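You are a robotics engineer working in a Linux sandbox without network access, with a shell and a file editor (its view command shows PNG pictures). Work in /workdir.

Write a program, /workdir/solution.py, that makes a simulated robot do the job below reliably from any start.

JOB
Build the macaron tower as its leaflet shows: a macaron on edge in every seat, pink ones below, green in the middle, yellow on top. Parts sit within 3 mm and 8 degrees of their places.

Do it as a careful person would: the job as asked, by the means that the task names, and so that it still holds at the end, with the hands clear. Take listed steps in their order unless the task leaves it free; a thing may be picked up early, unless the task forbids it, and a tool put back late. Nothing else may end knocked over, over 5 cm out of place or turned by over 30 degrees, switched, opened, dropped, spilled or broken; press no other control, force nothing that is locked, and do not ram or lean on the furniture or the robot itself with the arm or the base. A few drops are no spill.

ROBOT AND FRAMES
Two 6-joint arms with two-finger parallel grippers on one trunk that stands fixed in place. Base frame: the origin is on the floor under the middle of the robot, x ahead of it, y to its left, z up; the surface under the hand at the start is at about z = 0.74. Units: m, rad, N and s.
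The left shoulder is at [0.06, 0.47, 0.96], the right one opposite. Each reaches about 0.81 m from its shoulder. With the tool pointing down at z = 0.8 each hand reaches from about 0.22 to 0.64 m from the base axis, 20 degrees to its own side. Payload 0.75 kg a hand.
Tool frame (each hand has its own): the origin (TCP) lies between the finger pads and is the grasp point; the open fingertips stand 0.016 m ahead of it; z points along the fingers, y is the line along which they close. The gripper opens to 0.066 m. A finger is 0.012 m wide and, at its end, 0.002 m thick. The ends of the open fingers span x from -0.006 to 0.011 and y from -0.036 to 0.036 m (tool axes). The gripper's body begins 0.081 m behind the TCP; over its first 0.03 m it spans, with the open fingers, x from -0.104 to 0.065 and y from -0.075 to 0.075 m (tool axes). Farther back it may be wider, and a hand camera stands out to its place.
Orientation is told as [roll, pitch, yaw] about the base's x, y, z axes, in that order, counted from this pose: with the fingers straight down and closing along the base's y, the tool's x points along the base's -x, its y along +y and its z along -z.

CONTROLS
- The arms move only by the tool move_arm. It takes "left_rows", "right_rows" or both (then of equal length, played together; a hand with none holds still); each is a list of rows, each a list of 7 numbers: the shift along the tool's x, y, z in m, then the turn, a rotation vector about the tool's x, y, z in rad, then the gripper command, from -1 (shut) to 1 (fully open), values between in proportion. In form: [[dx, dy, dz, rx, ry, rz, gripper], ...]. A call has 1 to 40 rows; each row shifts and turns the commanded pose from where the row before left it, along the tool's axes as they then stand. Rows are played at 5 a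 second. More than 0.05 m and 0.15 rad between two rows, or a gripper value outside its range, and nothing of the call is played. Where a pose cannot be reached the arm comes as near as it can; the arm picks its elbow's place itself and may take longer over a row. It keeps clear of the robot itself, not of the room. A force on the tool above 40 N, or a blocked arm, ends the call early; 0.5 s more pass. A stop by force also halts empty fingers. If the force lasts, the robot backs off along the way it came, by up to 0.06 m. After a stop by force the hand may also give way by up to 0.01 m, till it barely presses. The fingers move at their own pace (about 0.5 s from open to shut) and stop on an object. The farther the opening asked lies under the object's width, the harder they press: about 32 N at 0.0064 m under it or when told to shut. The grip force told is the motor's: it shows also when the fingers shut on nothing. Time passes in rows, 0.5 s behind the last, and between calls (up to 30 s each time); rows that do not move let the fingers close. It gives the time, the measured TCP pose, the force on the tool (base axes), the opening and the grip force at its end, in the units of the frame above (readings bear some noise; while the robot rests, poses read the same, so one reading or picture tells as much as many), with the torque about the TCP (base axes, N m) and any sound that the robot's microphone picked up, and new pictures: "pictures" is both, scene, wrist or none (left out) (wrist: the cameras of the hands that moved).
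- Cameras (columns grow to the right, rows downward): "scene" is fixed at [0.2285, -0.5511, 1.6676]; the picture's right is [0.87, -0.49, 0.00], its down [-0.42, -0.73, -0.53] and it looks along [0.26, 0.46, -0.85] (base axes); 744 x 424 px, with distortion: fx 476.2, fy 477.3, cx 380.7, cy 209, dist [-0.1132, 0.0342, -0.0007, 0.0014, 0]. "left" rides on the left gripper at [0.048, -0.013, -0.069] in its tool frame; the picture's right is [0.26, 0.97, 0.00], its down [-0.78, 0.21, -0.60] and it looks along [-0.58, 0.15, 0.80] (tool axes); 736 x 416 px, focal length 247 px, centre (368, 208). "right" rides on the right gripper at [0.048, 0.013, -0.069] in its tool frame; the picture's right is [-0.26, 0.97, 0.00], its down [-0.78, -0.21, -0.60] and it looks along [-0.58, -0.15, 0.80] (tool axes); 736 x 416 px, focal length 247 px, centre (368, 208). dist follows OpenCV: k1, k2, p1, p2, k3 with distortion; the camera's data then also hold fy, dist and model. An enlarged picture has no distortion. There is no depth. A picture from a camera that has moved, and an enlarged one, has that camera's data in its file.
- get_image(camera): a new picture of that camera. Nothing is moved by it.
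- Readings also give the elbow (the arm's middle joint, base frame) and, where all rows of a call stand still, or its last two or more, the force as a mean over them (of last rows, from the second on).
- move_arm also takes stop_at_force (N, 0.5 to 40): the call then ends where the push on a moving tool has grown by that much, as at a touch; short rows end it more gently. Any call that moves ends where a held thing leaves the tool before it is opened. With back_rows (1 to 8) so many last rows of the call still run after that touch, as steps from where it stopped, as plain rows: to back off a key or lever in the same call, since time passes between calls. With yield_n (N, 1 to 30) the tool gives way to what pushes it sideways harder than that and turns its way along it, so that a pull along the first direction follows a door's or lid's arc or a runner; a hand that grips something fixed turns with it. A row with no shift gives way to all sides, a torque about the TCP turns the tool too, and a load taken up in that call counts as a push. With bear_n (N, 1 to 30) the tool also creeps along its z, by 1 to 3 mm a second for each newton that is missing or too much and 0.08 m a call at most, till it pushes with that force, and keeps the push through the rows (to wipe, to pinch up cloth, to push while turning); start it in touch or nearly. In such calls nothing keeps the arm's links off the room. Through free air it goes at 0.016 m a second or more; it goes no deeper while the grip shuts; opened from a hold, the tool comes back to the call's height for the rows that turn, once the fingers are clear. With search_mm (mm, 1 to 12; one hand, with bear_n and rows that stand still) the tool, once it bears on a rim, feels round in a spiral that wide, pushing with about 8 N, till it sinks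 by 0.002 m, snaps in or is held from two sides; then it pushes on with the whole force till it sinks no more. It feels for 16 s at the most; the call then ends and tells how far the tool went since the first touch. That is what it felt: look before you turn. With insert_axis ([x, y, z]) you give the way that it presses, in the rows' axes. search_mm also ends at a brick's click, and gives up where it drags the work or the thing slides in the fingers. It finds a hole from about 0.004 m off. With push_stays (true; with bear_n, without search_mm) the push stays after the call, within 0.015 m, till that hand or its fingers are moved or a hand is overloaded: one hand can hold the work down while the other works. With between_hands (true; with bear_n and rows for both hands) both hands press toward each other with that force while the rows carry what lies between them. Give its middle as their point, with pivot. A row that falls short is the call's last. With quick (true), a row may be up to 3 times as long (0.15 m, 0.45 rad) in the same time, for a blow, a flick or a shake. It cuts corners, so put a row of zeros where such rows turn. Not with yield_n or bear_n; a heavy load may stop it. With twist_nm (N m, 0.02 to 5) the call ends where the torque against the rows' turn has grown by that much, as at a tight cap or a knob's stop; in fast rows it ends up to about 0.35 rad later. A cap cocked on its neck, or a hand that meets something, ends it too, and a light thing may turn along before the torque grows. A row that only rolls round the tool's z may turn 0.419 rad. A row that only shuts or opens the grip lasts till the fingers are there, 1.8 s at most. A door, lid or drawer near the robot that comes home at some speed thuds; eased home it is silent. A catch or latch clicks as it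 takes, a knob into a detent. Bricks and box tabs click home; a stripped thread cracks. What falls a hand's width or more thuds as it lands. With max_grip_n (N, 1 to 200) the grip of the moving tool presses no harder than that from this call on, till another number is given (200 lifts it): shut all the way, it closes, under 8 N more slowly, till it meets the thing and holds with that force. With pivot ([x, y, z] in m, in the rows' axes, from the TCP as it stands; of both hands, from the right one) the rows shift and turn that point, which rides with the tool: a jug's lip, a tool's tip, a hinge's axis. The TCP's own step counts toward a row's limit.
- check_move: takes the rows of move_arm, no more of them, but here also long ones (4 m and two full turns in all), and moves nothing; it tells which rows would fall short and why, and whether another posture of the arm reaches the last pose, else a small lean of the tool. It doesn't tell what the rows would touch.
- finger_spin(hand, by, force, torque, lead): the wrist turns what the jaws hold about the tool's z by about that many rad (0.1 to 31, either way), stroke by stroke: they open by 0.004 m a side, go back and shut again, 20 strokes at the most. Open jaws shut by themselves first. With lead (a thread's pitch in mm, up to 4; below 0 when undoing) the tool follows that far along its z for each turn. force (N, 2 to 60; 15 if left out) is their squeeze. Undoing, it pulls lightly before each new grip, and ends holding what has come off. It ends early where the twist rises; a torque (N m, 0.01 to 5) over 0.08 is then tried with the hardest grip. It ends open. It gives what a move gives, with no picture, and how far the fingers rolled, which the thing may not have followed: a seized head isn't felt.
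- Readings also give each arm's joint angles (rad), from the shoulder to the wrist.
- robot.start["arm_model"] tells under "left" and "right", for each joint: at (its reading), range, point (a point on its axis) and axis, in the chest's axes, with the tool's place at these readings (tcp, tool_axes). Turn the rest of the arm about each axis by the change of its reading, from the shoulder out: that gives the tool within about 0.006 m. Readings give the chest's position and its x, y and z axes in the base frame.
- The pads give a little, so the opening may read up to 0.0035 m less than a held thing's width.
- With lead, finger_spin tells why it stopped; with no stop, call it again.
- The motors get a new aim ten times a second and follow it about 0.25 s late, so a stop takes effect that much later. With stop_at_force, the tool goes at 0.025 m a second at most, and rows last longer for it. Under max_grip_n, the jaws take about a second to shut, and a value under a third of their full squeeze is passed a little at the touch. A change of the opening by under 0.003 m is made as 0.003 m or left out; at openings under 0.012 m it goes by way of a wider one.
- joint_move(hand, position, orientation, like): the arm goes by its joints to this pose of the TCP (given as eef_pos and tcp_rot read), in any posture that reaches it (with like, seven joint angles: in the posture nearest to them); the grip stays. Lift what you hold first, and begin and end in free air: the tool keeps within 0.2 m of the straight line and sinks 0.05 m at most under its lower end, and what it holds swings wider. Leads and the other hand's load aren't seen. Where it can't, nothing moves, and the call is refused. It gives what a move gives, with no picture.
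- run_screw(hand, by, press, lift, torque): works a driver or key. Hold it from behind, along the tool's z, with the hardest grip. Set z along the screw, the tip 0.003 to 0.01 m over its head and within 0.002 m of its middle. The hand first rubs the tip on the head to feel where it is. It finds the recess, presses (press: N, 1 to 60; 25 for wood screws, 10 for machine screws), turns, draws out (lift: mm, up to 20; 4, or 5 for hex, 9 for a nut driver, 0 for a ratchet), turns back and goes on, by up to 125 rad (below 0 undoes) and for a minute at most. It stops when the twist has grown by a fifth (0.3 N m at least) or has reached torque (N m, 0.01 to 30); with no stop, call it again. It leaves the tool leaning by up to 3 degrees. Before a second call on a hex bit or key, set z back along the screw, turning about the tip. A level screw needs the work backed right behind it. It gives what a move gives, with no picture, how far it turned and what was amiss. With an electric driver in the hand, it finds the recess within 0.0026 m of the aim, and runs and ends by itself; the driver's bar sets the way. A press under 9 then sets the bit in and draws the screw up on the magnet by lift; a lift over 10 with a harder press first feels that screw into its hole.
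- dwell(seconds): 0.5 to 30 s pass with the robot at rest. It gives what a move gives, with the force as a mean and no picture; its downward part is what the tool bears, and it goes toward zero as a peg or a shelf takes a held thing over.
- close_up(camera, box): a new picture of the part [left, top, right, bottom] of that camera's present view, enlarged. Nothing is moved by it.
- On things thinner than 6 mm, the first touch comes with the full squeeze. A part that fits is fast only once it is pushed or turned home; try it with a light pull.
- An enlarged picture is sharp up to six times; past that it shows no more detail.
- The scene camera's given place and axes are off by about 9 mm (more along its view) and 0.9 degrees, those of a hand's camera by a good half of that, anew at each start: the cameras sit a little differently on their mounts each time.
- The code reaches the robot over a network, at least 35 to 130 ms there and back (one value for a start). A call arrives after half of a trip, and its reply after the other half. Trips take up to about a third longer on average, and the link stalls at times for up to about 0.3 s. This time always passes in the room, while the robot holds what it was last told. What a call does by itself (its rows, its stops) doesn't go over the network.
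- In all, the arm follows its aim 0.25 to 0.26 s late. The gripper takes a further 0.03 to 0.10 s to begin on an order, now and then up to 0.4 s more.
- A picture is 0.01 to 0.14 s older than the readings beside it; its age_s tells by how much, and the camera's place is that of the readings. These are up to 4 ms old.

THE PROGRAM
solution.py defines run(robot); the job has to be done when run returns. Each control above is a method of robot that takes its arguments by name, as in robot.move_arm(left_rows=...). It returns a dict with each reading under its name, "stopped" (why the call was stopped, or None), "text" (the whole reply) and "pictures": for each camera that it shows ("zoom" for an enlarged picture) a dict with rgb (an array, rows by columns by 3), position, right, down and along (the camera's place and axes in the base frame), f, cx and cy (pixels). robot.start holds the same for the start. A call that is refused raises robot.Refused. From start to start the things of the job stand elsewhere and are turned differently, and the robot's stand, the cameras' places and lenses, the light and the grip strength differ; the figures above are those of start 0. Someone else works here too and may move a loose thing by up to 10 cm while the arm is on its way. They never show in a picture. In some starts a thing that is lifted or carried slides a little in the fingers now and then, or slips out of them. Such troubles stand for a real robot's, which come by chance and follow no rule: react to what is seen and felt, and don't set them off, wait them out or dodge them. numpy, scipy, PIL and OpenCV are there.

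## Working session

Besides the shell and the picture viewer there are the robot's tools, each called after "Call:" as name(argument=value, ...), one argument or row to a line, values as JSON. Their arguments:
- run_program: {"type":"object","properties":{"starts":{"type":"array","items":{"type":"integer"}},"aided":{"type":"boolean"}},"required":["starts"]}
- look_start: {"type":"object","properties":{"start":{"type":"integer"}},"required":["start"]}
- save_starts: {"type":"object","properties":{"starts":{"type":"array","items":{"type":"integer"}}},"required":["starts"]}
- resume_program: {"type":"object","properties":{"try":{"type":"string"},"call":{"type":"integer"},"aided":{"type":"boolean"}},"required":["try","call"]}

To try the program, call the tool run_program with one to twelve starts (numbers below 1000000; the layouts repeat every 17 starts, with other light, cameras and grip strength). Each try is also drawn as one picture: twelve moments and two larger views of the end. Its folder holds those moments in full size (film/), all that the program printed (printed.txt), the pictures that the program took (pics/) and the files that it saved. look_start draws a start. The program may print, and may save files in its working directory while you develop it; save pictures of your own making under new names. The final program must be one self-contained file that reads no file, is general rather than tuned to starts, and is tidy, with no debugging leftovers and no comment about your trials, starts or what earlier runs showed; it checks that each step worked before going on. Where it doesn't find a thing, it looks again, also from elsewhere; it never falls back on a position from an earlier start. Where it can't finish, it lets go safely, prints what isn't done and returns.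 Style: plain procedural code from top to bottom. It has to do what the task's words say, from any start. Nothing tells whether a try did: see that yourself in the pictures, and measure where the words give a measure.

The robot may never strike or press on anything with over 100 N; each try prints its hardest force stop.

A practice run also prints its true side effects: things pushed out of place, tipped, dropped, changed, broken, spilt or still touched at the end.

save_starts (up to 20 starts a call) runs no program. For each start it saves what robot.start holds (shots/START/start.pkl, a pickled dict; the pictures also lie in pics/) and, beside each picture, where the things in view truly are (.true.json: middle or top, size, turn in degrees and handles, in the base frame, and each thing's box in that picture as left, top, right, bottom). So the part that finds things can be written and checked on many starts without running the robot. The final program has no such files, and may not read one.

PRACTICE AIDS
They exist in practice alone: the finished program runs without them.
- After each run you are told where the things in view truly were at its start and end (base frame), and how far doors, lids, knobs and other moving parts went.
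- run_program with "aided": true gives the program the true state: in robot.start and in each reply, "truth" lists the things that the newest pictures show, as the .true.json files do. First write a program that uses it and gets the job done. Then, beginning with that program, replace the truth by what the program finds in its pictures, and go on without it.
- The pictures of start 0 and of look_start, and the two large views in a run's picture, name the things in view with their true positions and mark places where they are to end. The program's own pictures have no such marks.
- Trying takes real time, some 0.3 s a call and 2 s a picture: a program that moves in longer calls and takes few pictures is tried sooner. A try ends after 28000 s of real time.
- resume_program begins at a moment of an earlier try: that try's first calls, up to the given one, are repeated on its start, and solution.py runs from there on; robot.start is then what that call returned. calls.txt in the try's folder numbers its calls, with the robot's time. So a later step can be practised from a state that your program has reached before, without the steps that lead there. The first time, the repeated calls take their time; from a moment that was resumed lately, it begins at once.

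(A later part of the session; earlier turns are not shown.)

Call:
run_program(
  starts=[58,7,9,14,15,18,21,22,23,29],
  aided=true,
)

```text
start 58: the program ran to its end; ended at 1618 s after 1022 calls; force stops 0; side effects: none; picture: runs/043_start58/film.png
truly, at the start (base frame, m): tower base middle [0.414, -0.11, 0.78], turned 168.0 degrees; middle tier middle [0.699, 0.169, 0.774], turned -66.0 degrees; top tier middle [0.68, -0.373, 0.779], turned 78.0 degrees; macaron middle [0.462, 0.228, 0.768], turned 179.0 degrees; macaron middle [0.46, 0.124, 0.768], turned 179.0 degrees; macaron middle [0.507, 0.175, 0.768], turned 179.0 degrees; macaron middle [0.554, 0.226, 0.768], turned 179.0 degrees; macaron middle [0.553, 0.174, 0.768], turned 179.0 degrees; macaron middle [0.397, -0.346, 0.768], turned -176.0 degrees; macaron middle [0.439, -0.29, 0.768], turned -176.0 degrees; macaron middle [0.447, -0.394, 0.768], turned -176.0 degrees; macaron middle [0.493, -0.391, 0.768], turned -176.0 degrees; macaron middle [0.461, 0.176, 0.768], turned 179.0 degrees; macaron middle [0.506, 0.123, 0.768], turned 179.0 degrees; macaron middle [0.552, 0.122, 0.768], turned 179.0 degrees; macaron middle [0.394, -0.294, 0.768], turned -176.0 degrees
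truly, at the end (base frame, m): tower base middle [0.339, -0.012, 0.78], turned 170.0 degrees; middle tier middle [0.339, -0.012, 0.842], turned -68.0 degrees; top tier middle [0.338, -0.012, 0.903], turned 172.0 degrees; macaron middle [0.3, 0.055, 0.778], turned 120.0 degrees; macaron middle [0.352, 0.064, 0.778], turned 80.0 degrees; macaron middle [0.398, 0.038, 0.778], turned 40.0 degrees; macaron middle [0.417, -0.011, 0.778], turned -59.0 degrees; macaron middle [0.266, 0.014, 0.779], turned 123.0 degrees; macaron middle [0.354, -0.088, 0.778], turned -80.0 degrees; macaron middle [0.399, -0.061, 0.779], turned -55.0 degrees; macaron middle [0.301, -0.079, 0.778], turned -120.0 degrees; macaron middle [0.267, -0.039, 0.778], turned -66.0 degrees; macaron middle [0.319, 0.038, 0.834], turned 112.0 degrees; macaron middle [0.372, 0.03, 0.834], turned 44.0 degrees; macaron middle [0.286, -0.005, 0.835], turned 124.0 degrees; macaron middle [0.306, -0.054, 0.835], turned -82.0 degrees
The tower is built.
real 2152 s, cpu 335 s

start 7: the program ran to its end; ended at 1812 s after 1059 calls; force stops 0; side effects: none; picture: runs/043_start7/film.png
truly, at the start (base frame, m): tower base middle [0.414, -0.11, 0.78], turned 168.0 degrees; middle tier middle [0.699, 0.169, 0.774], turned -66.0 degrees; top tier middle [0.68, -0.373, 0.779], turned 78.0 degrees; macaron middle [0.462, 0.228, 0.768], turned 179.0 degrees; macaron middle [0.46, 0.124, 0.768], turned 179.0 degrees; macaron middle [0.507, 0.175, 0.768], turned 179.0 degrees; macaron middle [0.554, 0.226, 0.768], turned 179.0 degrees; macaron middle [0.553, 0.174, 0.768], turned 179.0 degrees; macaron middle [0.397, -0.346, 0.768], turned -176.0 degrees; macaron middle [0.439, -0.29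, 0.768], turned -176.0 degrees; macaron middle [0.447, -0.394, 0.768], turned -176.0 degrees; macaron middle [0.493, -0.391, 0.768], turned -176.0 degrees; macaron middle [0.461, 0.176, 0.768], turned 179.0 degrees; macaron middle [0.506, 0.123, 0.768], turned 179.0 degrees; macaron middle [0.552, 0.122, 0.768], turned 179.0 degrees; macaron middle [0.394, -0.294, 0.768], turned -176.0 degrees
truly, at the end (base frame, m): tower base middle [0.335, -0.005, 0.78], turned 170.0 degrees; middle tier middle [0.336, -0.005, 0.842], turned -69.0 degrees; top tier middle [0.336, -0.004, 0.903], turned 171.0 degrees; macaron middle [0.296, 0.062, 0.779], turned 133.0 degrees; macaron middle [0.349, 0.072, 0.779], turned 108.0 degrees; macaron middle [0.395, 0.045, 0.779], turned -13.0 degrees; macaron middle [0.413, -0.005, 0.779], turned 54.0 degrees; macaron middle [0.263, 0.022, 0.778], turned 98.0 degrees; macaron middle [0.349, -0.082, 0.779], turned -80.0 degrees; macaron middle [0.396, -0.055, 0.779], turned -40.0 degrees; macaron middle [0.297, -0.072, 0.779], turned -175.0 degrees; macaron middle [0.262, -0.032, 0.779], turned 138.0 degrees; macaron middle [0.316, 0.045, 0.834], turned 173.0 degrees; macaron middle [0.369, 0.037, 0.834], turned 51.0 degrees; macaron middle [0.283, 0.003, 0.835], turned 119.0 degrees; macaron middle [0.302, -0.046, 0.835], turned -82.0 degrees
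The tower is built.
real 2419 s, cpu 432 s

start 9: the program ran to its end; ended at 1536 s after 917 calls; force stops 0; side effects: none; picture: runs/043_start9/film.png
truly, at the start (base frame, m): tower base middle [0.606, 0.098, 0.78], turned 168.0 degrees; middle tier middle [0.758, 0.41, 0.774], turned -95.0 degrees; top tier middle [0.663, -0.217, 0.779], turned -7.0 degrees; macaron middle [0.483, 0.384, 0.768], turned -178.0 degrees; macaron middle [0.486, 0.28, 0.768], turned -178.0 degrees; macaron middle [0.53, 0.334, 0.768], turned -178.0 degrees; macaron middle [0.575, 0.387, 0.768], turned -178.0 degrees; macaron middle [0.576, 0.335, 0.768], turned -178.0 degrees; macaron middle [0.38, -0.138, 0.768], turned 176.0 degrees; macaron middle [0.43, -0.09, 0.768], turned 176.0 degrees; macaron middle [0.422, -0.194, 0.768], turned 176.0 degrees; macaron middle [0.468, -0.197, 0.768], turned 176.0 degrees; macaron middle [0.484, 0.332, 0.768], turned -178.0 degrees; macaron middle [0.532, 0.282, 0.768], turned -178.0 degrees; macaron middle [0.578, 0.283, 0.768], turned -178.0 degrees; macaron middle [0.384, -0.086, 0.768], turned 176.0 degrees
truly, at the end (base frame, m): tower base middle [0.341, 0.073, 0.78], turned 178.0 degrees; middle tier middle [0.341, 0.073, 0.842], turned -63.0 degrees; top tier middle [0.34, 0.073, 0.903], turned 57.0 degrees; macaron middle [0.293, 0.134, 0.778], turned 128.0 degrees; macaron middle [0.343, 0.151, 0.779], turned 107.0 degrees; macaron middle [0.392, 0.131, 0.779], turned 70.0 degrees; macaron middle [0.418, 0.084, 0.778], turned 8.0 degrees; macaron middle [0.265, 0.089, 0.778], turned 172.0 degrees; macaron middle [0.273, 0.036, 0.779], turned 157.0 degrees; macaron middle [0.316, 0.12, 0.834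], turned 112.0 degrees; macaron middle [0.37, 0.118, 0.834], turned 57.0 degrees; macaron middle [0.287, 0.075, 0.835], turned 127.0 degrees; macaron middle [0.394, 0.07, 0.834], turned 59.0 degrees; macaron middle [0.311, 0.028, 0.834], turned -123.0 degrees; macaron middle [0.366, 0.056, 0.89], turned -33.0 degrees; chocolate fence middle [0.472, -0.398, 0.764], turned -90.0 degrees
The tower is built.
real 2066 s, cpu 307 s

start 14: the program ran to its end; ended at 1396 s after 816 calls; force stops 0; side effects: none; picture: runs/043_start14/film.png
truly, at the start (base frame, m): tower base middle [0.513, 0.128, 0.78], turned -105.0 degrees; middle tier middle [0.727, 0.387, 0.774], turned 101.0 degrees; top tier middle [0.613, -0.158, 0.779], turned 1.0 degrees; macaron middle [0.444, 0.44, 0.768], turned 172.0 degrees; macaron middle [0.43, 0.337, 0.768], turned 172.0 degrees; macaron middle [0.482, 0.382, 0.768], turned 172.0 degrees; macaron middle [0.535, 0.428, 0.768], turned 172.0 degrees; macaron middle [0.528, 0.376, 0.768], turned 172.0 degrees; macaron middle [0.413, -0.134, 0.768], turned -173.0 degrees; macaron middle [0.452, -0.076, 0.768], turned -173.0 degrees; macaron middle [0.465, -0.18, 0.768], turned -173.0 degrees; macaron middle [0.51, -0.174, 0.768], turned -173.0 degrees; macaron middle [0.437, 0.388, 0.768], turned 172.0 degrees; macaron middle [0.475, 0.331, 0.768], turned 172.0 degrees; macaron middle [0.521, 0.325, 0.768], turned 172.0 degrees; macaron middle [0.406, -0.082, 0.768], turned -173.0 degrees
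truly, at the end (base frame, m): tower base middle [0.337, 0.078, 0.78], turned -110.0 degrees; middle tier middle [0.338, 0.078, 0.842], turned 129.0 degrees; top tier middle [0.338, 0.078, 0.903], turned 9.0 degrees; macaron middle [0.298, 0.145, 0.779], turned 120.0 degrees; macaron middle [0.351, 0.154, 0.778], turned 83.0 degrees; macaron middle [0.397, 0.127, 0.779], turned 50.0 degrees; macaron middle [0.415, 0.077, 0.778], turned 0.0 degrees; macaron middle [0.264, 0.104, 0.778], turned 160.0 degrees; macaron middle [0.264, 0.051, 0.779], turned 162.0 degrees; macaron middle [0.357, 0.128, 0.834], turned -173.0 degrees; macaron middle [0.304, 0.119, 0.834], turned 127.0 degrees; macaron middle [0.39, 0.087, 0.835], turned -41.0 degrees; macaron middle [0.285, 0.069, 0.835], turned 124.0 degrees; macaron middle [0.362, 0.098, 0.89], turned 39.0 degrees; macaron middle [0.343, 0.047, 0.891], turned -44.0 degrees; macaron middle [0.309, 0.09, 0.891], turned 136.0 degrees
The tower is built.
real 1941 s, cpu 290 s

start 15: the program ran to its end; ended at 1612 s after 1035 calls; force stops 0; side effects: none; picture: runs/043_start15/film.png
truly, at the start (base frame, m): tower base middle [0.498, 0.001, 0.78], turned -79.0 degrees; middle tier middle [0.625, 0.284, 0.774], turned 35.0 degrees; top tier middle [0.637, -0.263, 0.779], turned 15.0 degrees; macaron middle [0.384, 0.335, 0.768], turned 158.0 degrees; macaron middle [0.346, 0.239, 0.768], turned 158.0 degrees; macaron middle [0.408, 0.27, 0.768], turned 158.0 degrees; macaron middle [0.47, 0.301, 0.768], turned 158.0 degrees; macaron middle [0.45, 0.253, 0.768], turned 158.0 degrees; macaron middle [0.424, -0.24, 0.768], turned 169.0 degrees; macaron middle [0.479, -0.198, 0.768], turned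 169.0 degrees; macaron middle [0.459, -0.3, 0.768], turned 169.0 degrees; macaron middle [0.504, -0.309, 0.768], turned 169.0 degrees; macaron middle [0.365, 0.287, 0.768], turned 158.0 degrees; macaron middle [0.388, 0.222, 0.768], turned 158.0 degrees; macaron middle [0.431, 0.204, 0.768], turned 158.0 degrees; macaron middle [0.434, -0.189, 0.768], turned 169.0 degrees
truly, at the end (base frame, m): tower base middle [0.343, -0.001, 0.78], turned -86.0 degrees; middle tier middle [0.342, -0.001, 0.842], turned 34.0 degrees; top tier middle [0.342, 0.0, 0.903], turned 34.0 degrees; macaron middle [0.377, 0.069, 0.779], turned 56.0 degrees; macaron middle [0.324, 0.075, 0.779], turned 104.0 degrees; macaron middle [0.28, 0.044, 0.779], turned 132.0 degrees; macaron middle [0.266, -0.007, 0.779], turned -167.0 degrees; macaron middle [0.414, 0.03, 0.778], turned 33.0 degrees; macaron middle [0.335, -0.078, 0.778], turned -91.0 degrees; macaron middle [0.287, -0.055, 0.779], turned -112.0 degrees; macaron middle [0.386, -0.066, 0.778], turned -56.0 degrees; macaron middle [0.417, -0.023, 0.778], turned -11.0 degrees; macaron middle [0.294, 0.023, 0.835], turned 167.0 degrees; macaron middle [0.346, -0.054, 0.835], turned -101.0 degrees; macaron middle [0.298, -0.031, 0.835], turned -89.0 degrees; macaron middle [0.391, -0.024, 0.835], turned -17.0 degrees
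The tower is built.
real 2122 s, cpu 314 s

start 18: the program ran to its end; ended at 1515 s after 938 calls; force stops 0; side effects: none; picture: runs/043_start18/film.png
truly, at the start (base frame, m): tower base middle [0.379, -0.075, 0.78], turned 71.0 degrees; middle tier middle [0.718, 0.164, 0.774], turned -72.0 degrees; top tier middle [0.673, -0.334, 0.779], turned -107.0 degrees; macaron middle [0.46, 0.226, 0.768], turned -166.0 degrees; macaron middle [0.484, 0.125, 0.768], turned -167.0 degrees; macaron middle [0.517, 0.186, 0.768], turned -166.0 degrees; macaron middle [0.549, 0.247, 0.768], turned -166.0 degrees; macaron middle [0.562, 0.197, 0.768], turned -166.0 degrees; macaron middle [0.465, -0.367, 0.768], turned -176.0 degrees; macaron middle [0.507, -0.312, 0.768], turned -176.0 degrees; macaron middle [0.514, -0.416, 0.768], turned -176.0 degrees; macaron middle [0.56, -0.413, 0.768], turned -176.0 degrees; macaron middle [0.472, 0.175, 0.768], turned -166.0 degrees; macaron middle [0.529, 0.135, 0.768], turned -166.0 degrees; macaron middle [0.574, 0.146, 0.768], turned -166.0 degrees; macaron middle [0.461, -0.315, 0.768], turned -176.0 degrees
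truly, at the end (base frame, m): tower base middle [0.35, -0.019, 0.78], turned 70.0 degrees; middle tier middle [0.351, -0.019, 0.842], turned -51.0 degrees; top tier middle [0.351, -0.019, 0.903], turned -51.0 degrees; macaron middle [0.389, 0.048, 0.779], turned 73.0 degrees; macaron middle [0.337, 0.057, 0.778], turned 100.0 degrees; macaron middle [0.291, 0.031, 0.778], turned 140.0 degrees; macaron middle [0.273, -0.019, 0.778], turned 175.0 degrees; macaron middle [0.424, 0.007, 0.778], turned 20.0 degrees; macaron middle [0.336, -0.095, 0.778], turned -103.0 degrees; macaron middle [0.291, -0.069, 0.778], turned -140.0 degrees; macaron middle [0.389, -0.086, 0.779], turned -32.0 degrees; macaron middle [0.423, -0.046, 0.778], turned 44.0 degrees; macaron middle [0.37, 0.031, 0.834], turned 69.0 degrees; macaron middle [0.317, 0.022, 0.835], turned -164.0 degrees; macaron middle [0.404, -0.011, 0.834], turned -67.0 degrees; macaron middle [0.385, -0.061, 0.835], turned -27.0 degrees
The tower is built.
real 2032 s, cpu 286 s

start 21: the program ran to its end; ended at 1500 s after 952 calls; force stops 0; side effects: none; picture: runs/043_start21/film.png
truly, at the start (base frame, m): tower base middle [0.535, 0.028, 0.78], turned 102.0 degrees; middle tier middle [0.739, 0.259, 0.774], turned 90.0 degrees; top tier middle [0.616, -0.228, 0.779], turned -131.0 degrees; macaron middle [0.384, 0.33, 0.768], turned 169.0 degrees; macaron middle [0.364, 0.228, 0.768], turned 169.0 degrees; macaron middle [0.419, 0.271, 0.768], turned 169.0 degrees; macaron middle [0.474, 0.313, 0.768], turned 169.0 degrees; macaron middle [0.464, 0.262, 0.768], turned 169.0 degrees; macaron middle [0.392, -0.273, 0.768], turned -170.0 degrees; macaron middle [0.428,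 -0.214, 0.768], turned -170.0 degrees; macaron middle [0.446, -0.316, 0.768], turned -170.0 degrees; macaron middle [0.491, -0.309, 0.768], turned -170.0 degrees; macaron middle [0.374, 0.279, 0.768], turned 169.0 degrees; macaron middle [0.41, 0.22, 0.768], turned 169.0 degrees; macaron middle [0.455, 0.211, 0.768], turned 169.0 degrees; macaron middle [0.383, -0.222, 0.768], turned -170.0 degrees
truly, at the end (base frame, m): tower base middle [0.344, 0.004, 0.78], turned 109.0 degrees; middle tier middle [0.345, 0.003, 0.842], turned -11.0 degrees; top tier middle [0.345, 0.003, 0.903], turned -131.0 degrees; macaron middle [0.384, 0.07, 0.778], turned 62.0 degrees; macaron middle [0.332, 0.08, 0.779], turned 73.0 degrees; macaron middle [0.286, 0.054, 0.778], turned 139.0 degrees; macaron middle [0.267, 0.005, 0.778], turned -177.0 degrees; macaron middle [0.418, 0.029, 0.778], turned 19.0 degrees; macaron middle [0.329, -0.073, 0.779], turned -136.0 degrees; macaron middle [0.382, -0.064, 0.779], turned -71.0 degrees; macaron middle [0.417, -0.024, 0.779], turned -21.0 degrees; macaron middle [0.327, 0.054, 0.835], turned 124.0 degrees; macaron middle [0.38, 0.043, 0.835], turned 16.0 degrees; macaron middle [0.292, 0.014, 0.835], turned -142.0 degrees; macaron middle [0.397, -0.007, 0.834], turned -14.0 degrees; macaron middle [0.321, 0.024, 0.89], turned 139.0 degrees
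The tower is built.
real 2091 s, cpu 335 s

start 22: the program ran to its end; ended at 1505 s after 916 calls; force stops 0; side effects: none; picture: runs/043_start22/film.png
truly, at the start (base frame, m): tower base middle [0.422, 0.065, 0.78], turned 63.0 degrees; middle tier middle [0.758, 0.362, 0.774], turned -45.0 degrees; top tier middle [0.661, -0.202, 0.779], turned 88.0 degrees; macaron middle [0.493, 0.401, 0.768], turned 176.0 degrees; macaron middle [0.486, 0.297, 0.768], turned 176.0 degrees; macaron middle [0.535, 0.346, 0.768], turned 176.0 degrees; macaron middle [0.585, 0.395, 0.768], turned 176.0 degrees; macaron middle [0.581, 0.343, 0.768], turned 176.0 degrees; macaron middle [0.464, -0.233, 0.768], turned 175.0 degrees; macaron middle [0.514, -0.185, 0.768], turned 175.0 degrees; macaron middle [0.505, -0.288, 0.768], turned 175.0 degrees; macaron middle [0.551, -0.292, 0.768], turned 175.0 degrees; macaron middle [0.489, 0.349, 0.768], turned 176.0 degrees; macaron middle [0.532, 0.294, 0.768], turned 176.0 degrees; macaron middle [0.578, 0.291, 0.768], turned 176.0 degrees; macaron middle [0.468, -0.181, 0.768], turned 175.0 degrees
truly, at the end (base frame, m): tower base middle [0.351, 0.013, 0.78], turned 61.0 degrees; middle tier middle [0.352, 0.013, 0.842], turned -60.0 degrees; top tier middle [0.351, 0.013, 0.903], turned 60.0 degrees; macaron middle [0.4, 0.073, 0.778], turned 51.0 degrees; macaron middle [0.35, 0.091, 0.778], turned 91.0 degrees; macaron middle [0.301, 0.072, 0.779], turned 143.0 degrees; macaron middle [0.275, 0.026, 0.779], turned -168.0 degrees; macaron middle [0.427, 0.027, 0.779], turned 24.0 degrees; macaron middle [0.325, -0.06, 0.778], turned -109.0 degrees; macaron middle [0.284, -0.026, 0.779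], turned -134.0 degrees; macaron middle [0.378, -0.059, 0.778], turned -69.0 degrees; macaron middle [0.42, -0.026, 0.779], turned -29.0 degrees; macaron middle [0.405, 0.013, 0.835], turned -36.0 degrees; macaron middle [0.325, -0.033, 0.835], turned -73.0 degrees; macaron middle [0.378, -0.034, 0.835], turned -15.0 degrees; macaron middle [0.298, 0.013, 0.834], turned 176.0 degrees
The tower is built.
real 2018 s, cpu 306 s

start 23: the program ran to its end; ended at 1539 s after 931 calls; force stops 0; side effects: none; picture: runs/043_start23/film.png
truly, at the start (base frame, m): tower base middle [0.556, -0.035, 0.78], turned 112.0 degrees; middle tier middle [0.775, 0.236, 0.774], turned -98.0 degrees; top tier middle [0.684, -0.322, 0.779], turned 69.0 degrees; macaron middle [0.454, 0.29, 0.768], turned 180.0 degrees; macaron middle [0.454, 0.186, 0.768], turned 180.0 degrees; macaron middle [0.5, 0.238, 0.768], turned 180.0 degrees; macaron middle [0.546, 0.29, 0.768], turned 180.0 degrees; macaron middle [0.546, 0.238, 0.768], turned 180.0 degrees; macaron middle [0.407, -0.287, 0.768], turned 158.0 degrees; macaron middle [0.469, -0.256, 0.768], turned 158.0 degrees; macaron middle [0.43, -0.352, 0.768], turned 158.0 degrees; macaron middle [0.473, -0.369, 0.768], turned 158.0 degrees; macaron middle [0.454, 0.238, 0.768], turned 180.0 degrees; macaron middle [0.5, 0.186, 0.768], turned 180.0 degrees; macaron middle [0.546, 0.186, 0.768], turned 180.0 degrees; macaron middle [0.426, -0.239, 0.768], turned 158.0 degrees
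truly, at the end (base frame, m): tower base middle [0.34, 0.004, 0.78], turned 112.0 degrees; middle tier middle [0.341, 0.004, 0.842], turned -127.0 degrees; top tier middle [0.341, 0.004, 0.903], turned 113.0 degrees; macaron middle [0.377, 0.072, 0.778], turned 62.0 degrees; macaron middle [0.324, 0.08, 0.779], turned 73.0 degrees; macaron middle [0.279, 0.051, 0.779], turned 158.0 degrees; macaron middle [0.263, 0.001, 0.778], turned -174.0 degrees; macaron middle [0.413, 0.033, 0.779], turned 30.0 degrees; macaron middle [0.33, -0.073, 0.779], turned -85.0 degrees; macaron middle [0.283, -0.048, 0.778], turned -138.0 degrees; macaron middle [0.382, -0.062, 0.778], turned -59.0 degrees; macaron middle [0.414, -0.02, 0.779], turned -76.0 degrees; macaron middle [0.32, 0.053, 0.834], turned 113.0 degrees; macaron middle [0.373, 0.046, 0.835], turned 21.0 degrees; macaron middle [0.288, 0.011, 0.835], turned -138.0 degrees; macaron middle [0.308, -0.039, 0.834], turned -127.0 degrees
The tower is built.
real 2030 s, cpu 297 s

start 29: the program ran to its end; ended at 1591 s after 971 calls; force stops 0; side effects: none; picture: runs/043_start29/film.png
truly, at the start (base frame, m): tower base middle [0.42, 0.065, 0.78], turned 20.0 degrees; middle tier middle [0.689, 0.325, 0.774], turned 126.0 degrees; top tier middle [0.618, -0.205, 0.779], turned -117.0 degrees; macaron middle [0.383, 0.378, 0.768], turned -180.0 degrees; macaron middle [0.383, 0.274, 0.768], turned -180.0 degrees; macaron middle [0.429, 0.326, 0.768], turned 180.0 degrees; macaron middle [0.475, 0.378, 0.768], turned -180.0 degrees; macaron middle [0.475, 0.326, 0.768], turned -180.0 degrees; macaron middle [0.404, -0.196, 0.768], turned 178.0 degrees; macaron middle [0.452, -0.146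, 0.768], turned 178.0 degrees; macaron middle [0.447, -0.25, 0.768], turned 178.0 degrees; macaron middle [0.493, -0.252, 0.768], turned 178.0 degrees; macaron middle [0.383, 0.326, 0.768], turned -180.0 degrees; macaron middle [0.429, 0.274, 0.768], turned 180.0 degrees; macaron middle [0.475, 0.274, 0.768], turned -180.0 degrees; macaron middle [0.406, -0.144, 0.768], turned 178.0 degrees
truly, at the end (base frame, m): tower base middle [0.337, 0.015, 0.78], turned 21.0 degrees; middle tier middle [0.337, 0.016, 0.842], turned 141.0 degrees; top tier middle [0.337, 0.016, 0.903], turned -98.0 degrees; macaron middle [0.285, 0.074, 0.779], turned 157.0 degrees; macaron middle [0.335, 0.093, 0.779], turned 119.0 degrees; macaron middle [0.386, 0.076, 0.778], turned 48.0 degrees; macaron middle [0.405, -0.022, 0.778], turned -29.0 degrees; macaron middle [0.413, 0.03, 0.778], turned 94.0 degrees; macaron middle [0.365, -0.057, 0.779], turned -54.0 degrees; macaron middle [0.27, -0.024, 0.779], turned -100.0 degrees; macaron middle [0.312, -0.058, 0.778], turned -109.0 degrees; macaron middle [0.26, 0.027, 0.778], turned 179.0 degrees; macaron middle [0.346, 0.069, 0.834], turned 143.0 degrees; macaron middle [0.296, 0.049, 0.834], turned 141.0 degrees; macaron middle [0.387, 0.035, 0.835], turned 9.0 degrees; macaron middle [0.288, -0.004, 0.835], turned 152.0 degrees
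The tower is built.
real 2195 s, cpu 374 s
```

```bash
cd /workdir; du -sh runs; ls runs | tail -30; grep -h "SLID\|SLIDE\|FAILED\|BADLY\|!!!" runs/043_start*/log.txt | head -60
```

```text
3.3G	runs
040_start57
040_start58
040_start59
040_start60
040_start61
040_start62
040_start63
040_start64
040_start65
040_start66
040_start67
041_start17
041_start18
041_start19
041_start20
041_start21
041_start22
041_start23
041_start58
042_start58
043_start14
043_start15
043_start18
043_start21
043_start22
043_start23
043_start29
043_start58
043_start7
043_start9
 416  710s !!! stopped in row 7 (left hand): the held thing left the tool; the commanded pose is now the measured one ['heard: thud', 'stopped in row 7 (left hand): the held thing left the tool; the commanded pose is now the measured one'] 
 416  710s PUT FAILED 0 [439.9 380.1 945.0 | 20.5 178.1 2.2] 
 690 1177s SLIDE 0.01048 0.0409 
 725 1239s SLIDE 0.01322 0.0374 
 727 1242s SLID 0.0409 0.0374 
 733 1250s TAKE FAILED True 
 790 1343s SLIDE 0.007204 0.0409 
 181  322s SLIDE 0.008812 0.0225 
 419  678s TIER FAILED 0.0281 [336.5 -3.0 892.7 | 47.6 163.5 -4.4] 
 611  956s SLIDE 0.008025 0.0226 
 807 1262s SLIDE 0.008619 0.0389 
 809 1264s SLID 0.0406 0.0389 
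 818 1275s TAKE FAILED True 
 860 1333s SLIDE 0.01332 0.0385 
 862 1335s SLID 0.0409 0.0385 
 869 1344s TAKE FAILED True 
 902 1392s SLIDE 0.01009 0.0408 
 937 1451s SLIDE 0.01351 0.0378 
 939 1454s SLID 0.0408 0.0378 
 947 1464s TAKE FAILED True 
1008 1563s SLIDE 0.007628 0.0406 
 419  677s TIER FAILED 0.0269 [345.3 -17.9 891.4 | 4.8 131.2 -2.5] 
 741 1194s TIER FAILED 0.0276 [349.5 -17.8 948.4 | -75.0 143.4 13.6] 
 826 1338s SLIDE 0.01029 0.0395 
 870 1406s SLIDE 0.007419 0.0409 
 912 1470s SLIDE 0.007505 0.0409 
 627  946s SLIDE 0.005002 0.0227 
 669 1023s TIER FAILED 0.0283 [346.7 6.4 949.8 | -37.6 166.2 3.5] 
 760 1164s SLIDE 0.0126 0.0384 
 762 1166s SLID 0.0409 0.0384 
 769 1174s TAKE FAILED True 
 855 1320s SLIDE 0.01045 0.0409 
 858 1324s !!! stopped in row 2 (right hand): the held thing left the tool; the commanded pose is now the measured one ['stopped in row 2 (right hand): the held thing left the tool; the commanded pose is now the measured one'] 
 858 1324s PUT FAILED 0.0171 [474.6 -206.4 828.0 | 133.7 -119.7 -3.5] 
 903 1418s BADLY SEATED rack 1 
 187  332s !!! stopped in row 8 (right hand): the held thing left the tool; the commanded pose is now the measured one ['heard: thud', 'stopped in row 8 (right hand): the held thing left the tool; the commanded pose is now the measured one'] 
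 187  332s PUT FAILED 0 [473.1 -169.8 889.8 | -13.5 178.1 -8.3] 
 297  503s SLIDE 0.01023 0.0227 
 424  699s TIER FAILED 0.0283 [346.0 12.7 895.7 | 25.3 132.5 -11.1] 
 556  902s SLIDE 0.006224 0.0227 
 654 1058s TAKE FAILED False 
 819 1345s SLIDE 0.008497 0.0383 
 821 1347s SLID 0.0409 0.0383 
 829 1357s TAKE FAILED True 
 170  325s SLIDE 0.008584 0.0228 
 439  736s TIER FAILED 0.0282 [343.1 0.8 893.4 | 39.5 125.1 -18.8] 
 600  986s SLIDE 0.005641 0.0224 
 834 1373s SLIDE 0.01088 0.0405 
 873 1438s SLIDE 0.01325 0.0374 
 875 1440s SLID 0.0408 0.0374 
 882 1450s TAKE FAILED True 
 241  394s !!! stopped in row 1 (left hand): the held thing left the tool; the commanded pose is now the measured one ['stopped in row 1 (left hand): the held thing left the tool; the commanded pose is now the measured one'] 
 241  394s PUT FAILED 0.0018 [477.9 326.6 816.7 | -5.8 -179.5 -3.2] 
 286  463s TAKE FAILED False 
 342  575s !!! stopped in row 1 (right hand): the held thing left the tool; the commanded pose is now the measured one ['stopped in row 1 (right hand): the held thing left the tool; the commanded pose is now the measured one'] 
 342  575s PUT FAILED 0 [456.4 -140.4 819.3 | 5.8 178.7 3.3] 
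 473  796s TIER FAILED 0.0288 [341.2 18.7 889.4 | 16.7 155.0 -3.6] 
 832 1361s SLIDE 0.01293 0.0382 
 834 1364s SLID 0.041 0.0382 
 841 1372s TAKE FAILED True 
```

```bash
cd /workdir; wc -l src/*; cat dev/final.py
```

```text
   66 src/10_math.py
  185 src/20_solids.py
   61 src/25_search.py
   88 src/30_parts.py
  203 src/40_arm.py
  223 src/50_seeing.py
  241 src/55_colours.py
  123 src/58_reaching.py
  216 src/60_macarons.py
  181 src/70_tiers.py
   84 src/90_run.py
 1671 total
"""Builds the tidy solution.py from src/ (without trace lines) and reports unused names."""
import ast, glob, re, collections
text = ''.join(open(p).read() for p in sorted(glob.glob('/workdir/src/*.py')))
lines = [l for l in text.split('\n') if not re.search(r'(^\s*|: )trace\(', l) and not l.endswith('# trace')]
text = re.sub(r'\n{4,}', '\n\n\n', '\n'.join(lines))
text = re.sub(r'\n+(# -{20})', r'\n\n\n\1', text).rstrip('\n') + '\n'
assert 'trace' not in text
open('/workdir/solution.py', 'w').write(text)
tree = ast.parse(text)
loads = collections.Counter(n.id for n in ast.walk(tree) if isinstance(n, ast.Name) and isinstance(n.ctx, ast.Load))
for node in tree.body:
    if isinstance(node, ast.FunctionDef):
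        if not loads[node.name] and node.name != 'run': print('unused function', node.name)
        used = {n.id for n in ast.walk(node) if isinstance(n, ast.Name) and isinstance(n.ctx, ast.Load)}
        for n in ast.walk(node):
            name = n.id if isinstance(n, ast.Name) and isinstance(n.ctx, ast.Store) else n.arg if isinstance(n, ast.arg) else None
            if name and name != '_' and name not in used: print('unused', name, 'in', node.name)
    elif isinstance(node, ast.Assign):
        for n in ast.walk(node):
            if isinstance(n, ast.Name) and isinstance(n.ctx, ast.Store) and not loads[n.id]: print('unused global', n.id)
print(len(text.split('\n')), 'lines; longest', max(map(len, text.split('\n'))), '; over 125:', sum(len(l) > 125 for l in text.split('\n')))
```

```bash
cd /workdir; for s in 58 7 9 14 15 18 21 22 23 29; do echo "== $s"; tail -3 runs/043_start$s/log.txt | cut -c1-200; cat runs/043_start$s/printed.txt | tail -2; done; ls runs/043_start7 | head; du -sh runs/043_start7/*  | sort -h | tail -4
```

```text
== 58
   TRUE macarons 14 ['b 1.1/80', 'b 1.2/80', 'b 1.2/80', 'b 1.3/80', 'b 1.5/80', 'b 1.5/80', 'b 1.6/80', 'b 1.8/80', 'b 2.0/80', 'm 0.8/80', 'm 0.8/80', 'm 1.1/80', 'm 1.2/80', 'm 1.2/80']
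The tower is built.
real 2152 s, cpu 335 s
The tower is built.
real 2152 s, cpu 335 s
== 7
   TRUE macarons 14 ['b 0.6/78', 'b 0.6/80', 'b 0.6/80', 'b 0.6/80', 'b 0.8/80', 'b 1.0/80', 'b 1.1/80', 'b 1.6/80', 'b 1.8/80', 'm 1.1/80', 'm 1.1/80', 'm 1.4/80', 'm 1.4/80', 'm 2.0/80']
The tower is built.
real 2419 s, cpu 432 s
The tower is built.
real 2419 s, cpu 432 s
== 9
   TRUE macarons 16 ['b 0.8/80', 'b 0.9/80', 'b 0.9/80', 'b 1.0/80', 'b 1.0/80', 'b 1.3/80', 'b 1.6/80', 'b 1.6/80', 'm 0.9/80', 'm 1.0/80', 'm 1.0/80', 'm 1.1/80', 'm 1.5/80', 'm 1.6/80', 't 1.5/80',
The tower is built.
real 2066 s, cpu 307 s
The tower is built.
real 2066 s, cpu 307 s
== 14
   TRUE macarons 15 ['b 0.6/80', 'b 0.8/80', 'b 1.0/80', 'b 1.2/80', 'b 1.2/80', 'b 1.4/80', 'b 1.5/80', 'm 1.0/80', 'm 1.1/80', 'm 1.1/80', 'm 1.4/80', 'm 1.9/80', 't 1.2/80', 't 1.4/80', 't 1.4/80']
The tower is built.
real 1941 s, cpu 290 s
The tower is built.
real 1941 s, cpu 290 s
== 15
   TRUE macarons 15 ['b 0.4/80', 'b 0.8/80', 'b 0.8/80', 'b 1.0/80', 'b 1.2/80', 'b 1.3/80', 'b 1.3/80', 'b 1.4/80', 'b 1.6/80', 'm 0.7/80', 'm 1.0/80', 'm 1.0/80', 'm 1.1/80', 'm 1.3/80', 'm 1.4/80']
The tower is built.
real 2122 s, cpu 314 s
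The tower is built.
real 2122 s, cpu 314 s
== 18
   TRUE macarons 14 ['b 0.9/80', 'b 1.0/80', 'b 1.0/80', 'b 1.1/80', 'b 1.3/80', 'b 1.3/80', 'b 1.4/80', 'b 1.5/80', 'b 1.6/80', 'm 0.7/80', 'm 1.0/80', 'm 1.1/80', 'm 1.1/80', 'm 1.4/80']
The tower is built.
real 2032 s, cpu 286 s
The tower is built.
real 2032 s, cpu 286 s
== 21
   TRUE macarons 15 ['b 0.4/80', 'b 0.5/80', 'b 0.7/80', 'b 0.8/80', 'b 1.1/80', 'b 1.4/80', 'b 1.6/80', 'b 1.6/80', 'b 2.0/80', 'm 0.8/80', 'm 0.9/80', 'm 1.4/80', 'm 1.6/80', 'm 1.7/80', 't 0.7/80']
The tower is built.
real 2091 s, cpu 335 s
The tower is built.
real 2091 s, cpu 335 s
== 22
   TRUE macarons 15 ['b 0.8/80', 'b 1.1/80', 'b 1.2/80', 'b 1.4/80', 'b 1.5/80', 'b 1.5/80', 'b 1.5/80', 'b 1.7/80', 'b 1.8/80', 'm 0.6/80', 'm 0.7/80', 'm 1.3/80', 'm 1.3/80', 'm 1.3/80', 'm 1.5/80']
The tower is built.
real 2018 s, cpu 306 s
The tower is built.
real 2018 s, cpu 306 s
== 23
   TRUE macarons 14 ['b 0.6/80', 'b 0.8/80', 'b 0.9/80', 'b 0.9/80', 'b 1.2/80', 'b 1.4/80', 'b 1.5/80', 'b 1.5/80', 'b 1.6/80', 'm 0.7/80', 'm 1.2/80', 'm 1.2/80', 'm 1.4/80', 'm 1.7/80']
The tower is built.
real 2030 s, cpu 297 s
The tower is built.
real 2030 s, cpu 297 s
== 29
   TRUE macarons 16 ['b 0.7/80', 'b 0.7/80', 'b 0.8/80', 'b 0.9/80', 'b 1.2/80', 'b 1.3/80', 'b 1.3/80', 'b 1.4/80', 'b 1.5/80', 'm 1.0/80', 'm 1.1/80', 'm 1.9/80', 'm 2.0/80', 't 0.8/80', 't 1.2/80',
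The tower is built.
real 2195 s, cpu 374 s
The tower is built.
real 2195 s, cpu 374 s
calls.txt
ck0000.pkl
ck0002.pkl
ck0018.pkl
ck0024.pkl
ck0045.pkl
ck0085.pkl
ck0115.pkl
ck0148.pkl
ck0184.pkl
608K	runs/043_start7/v328.pkl
1.6M	runs/043_start7/film.png
3.6M	runs/043_start7/film
96M	runs/043_start7/pics
```

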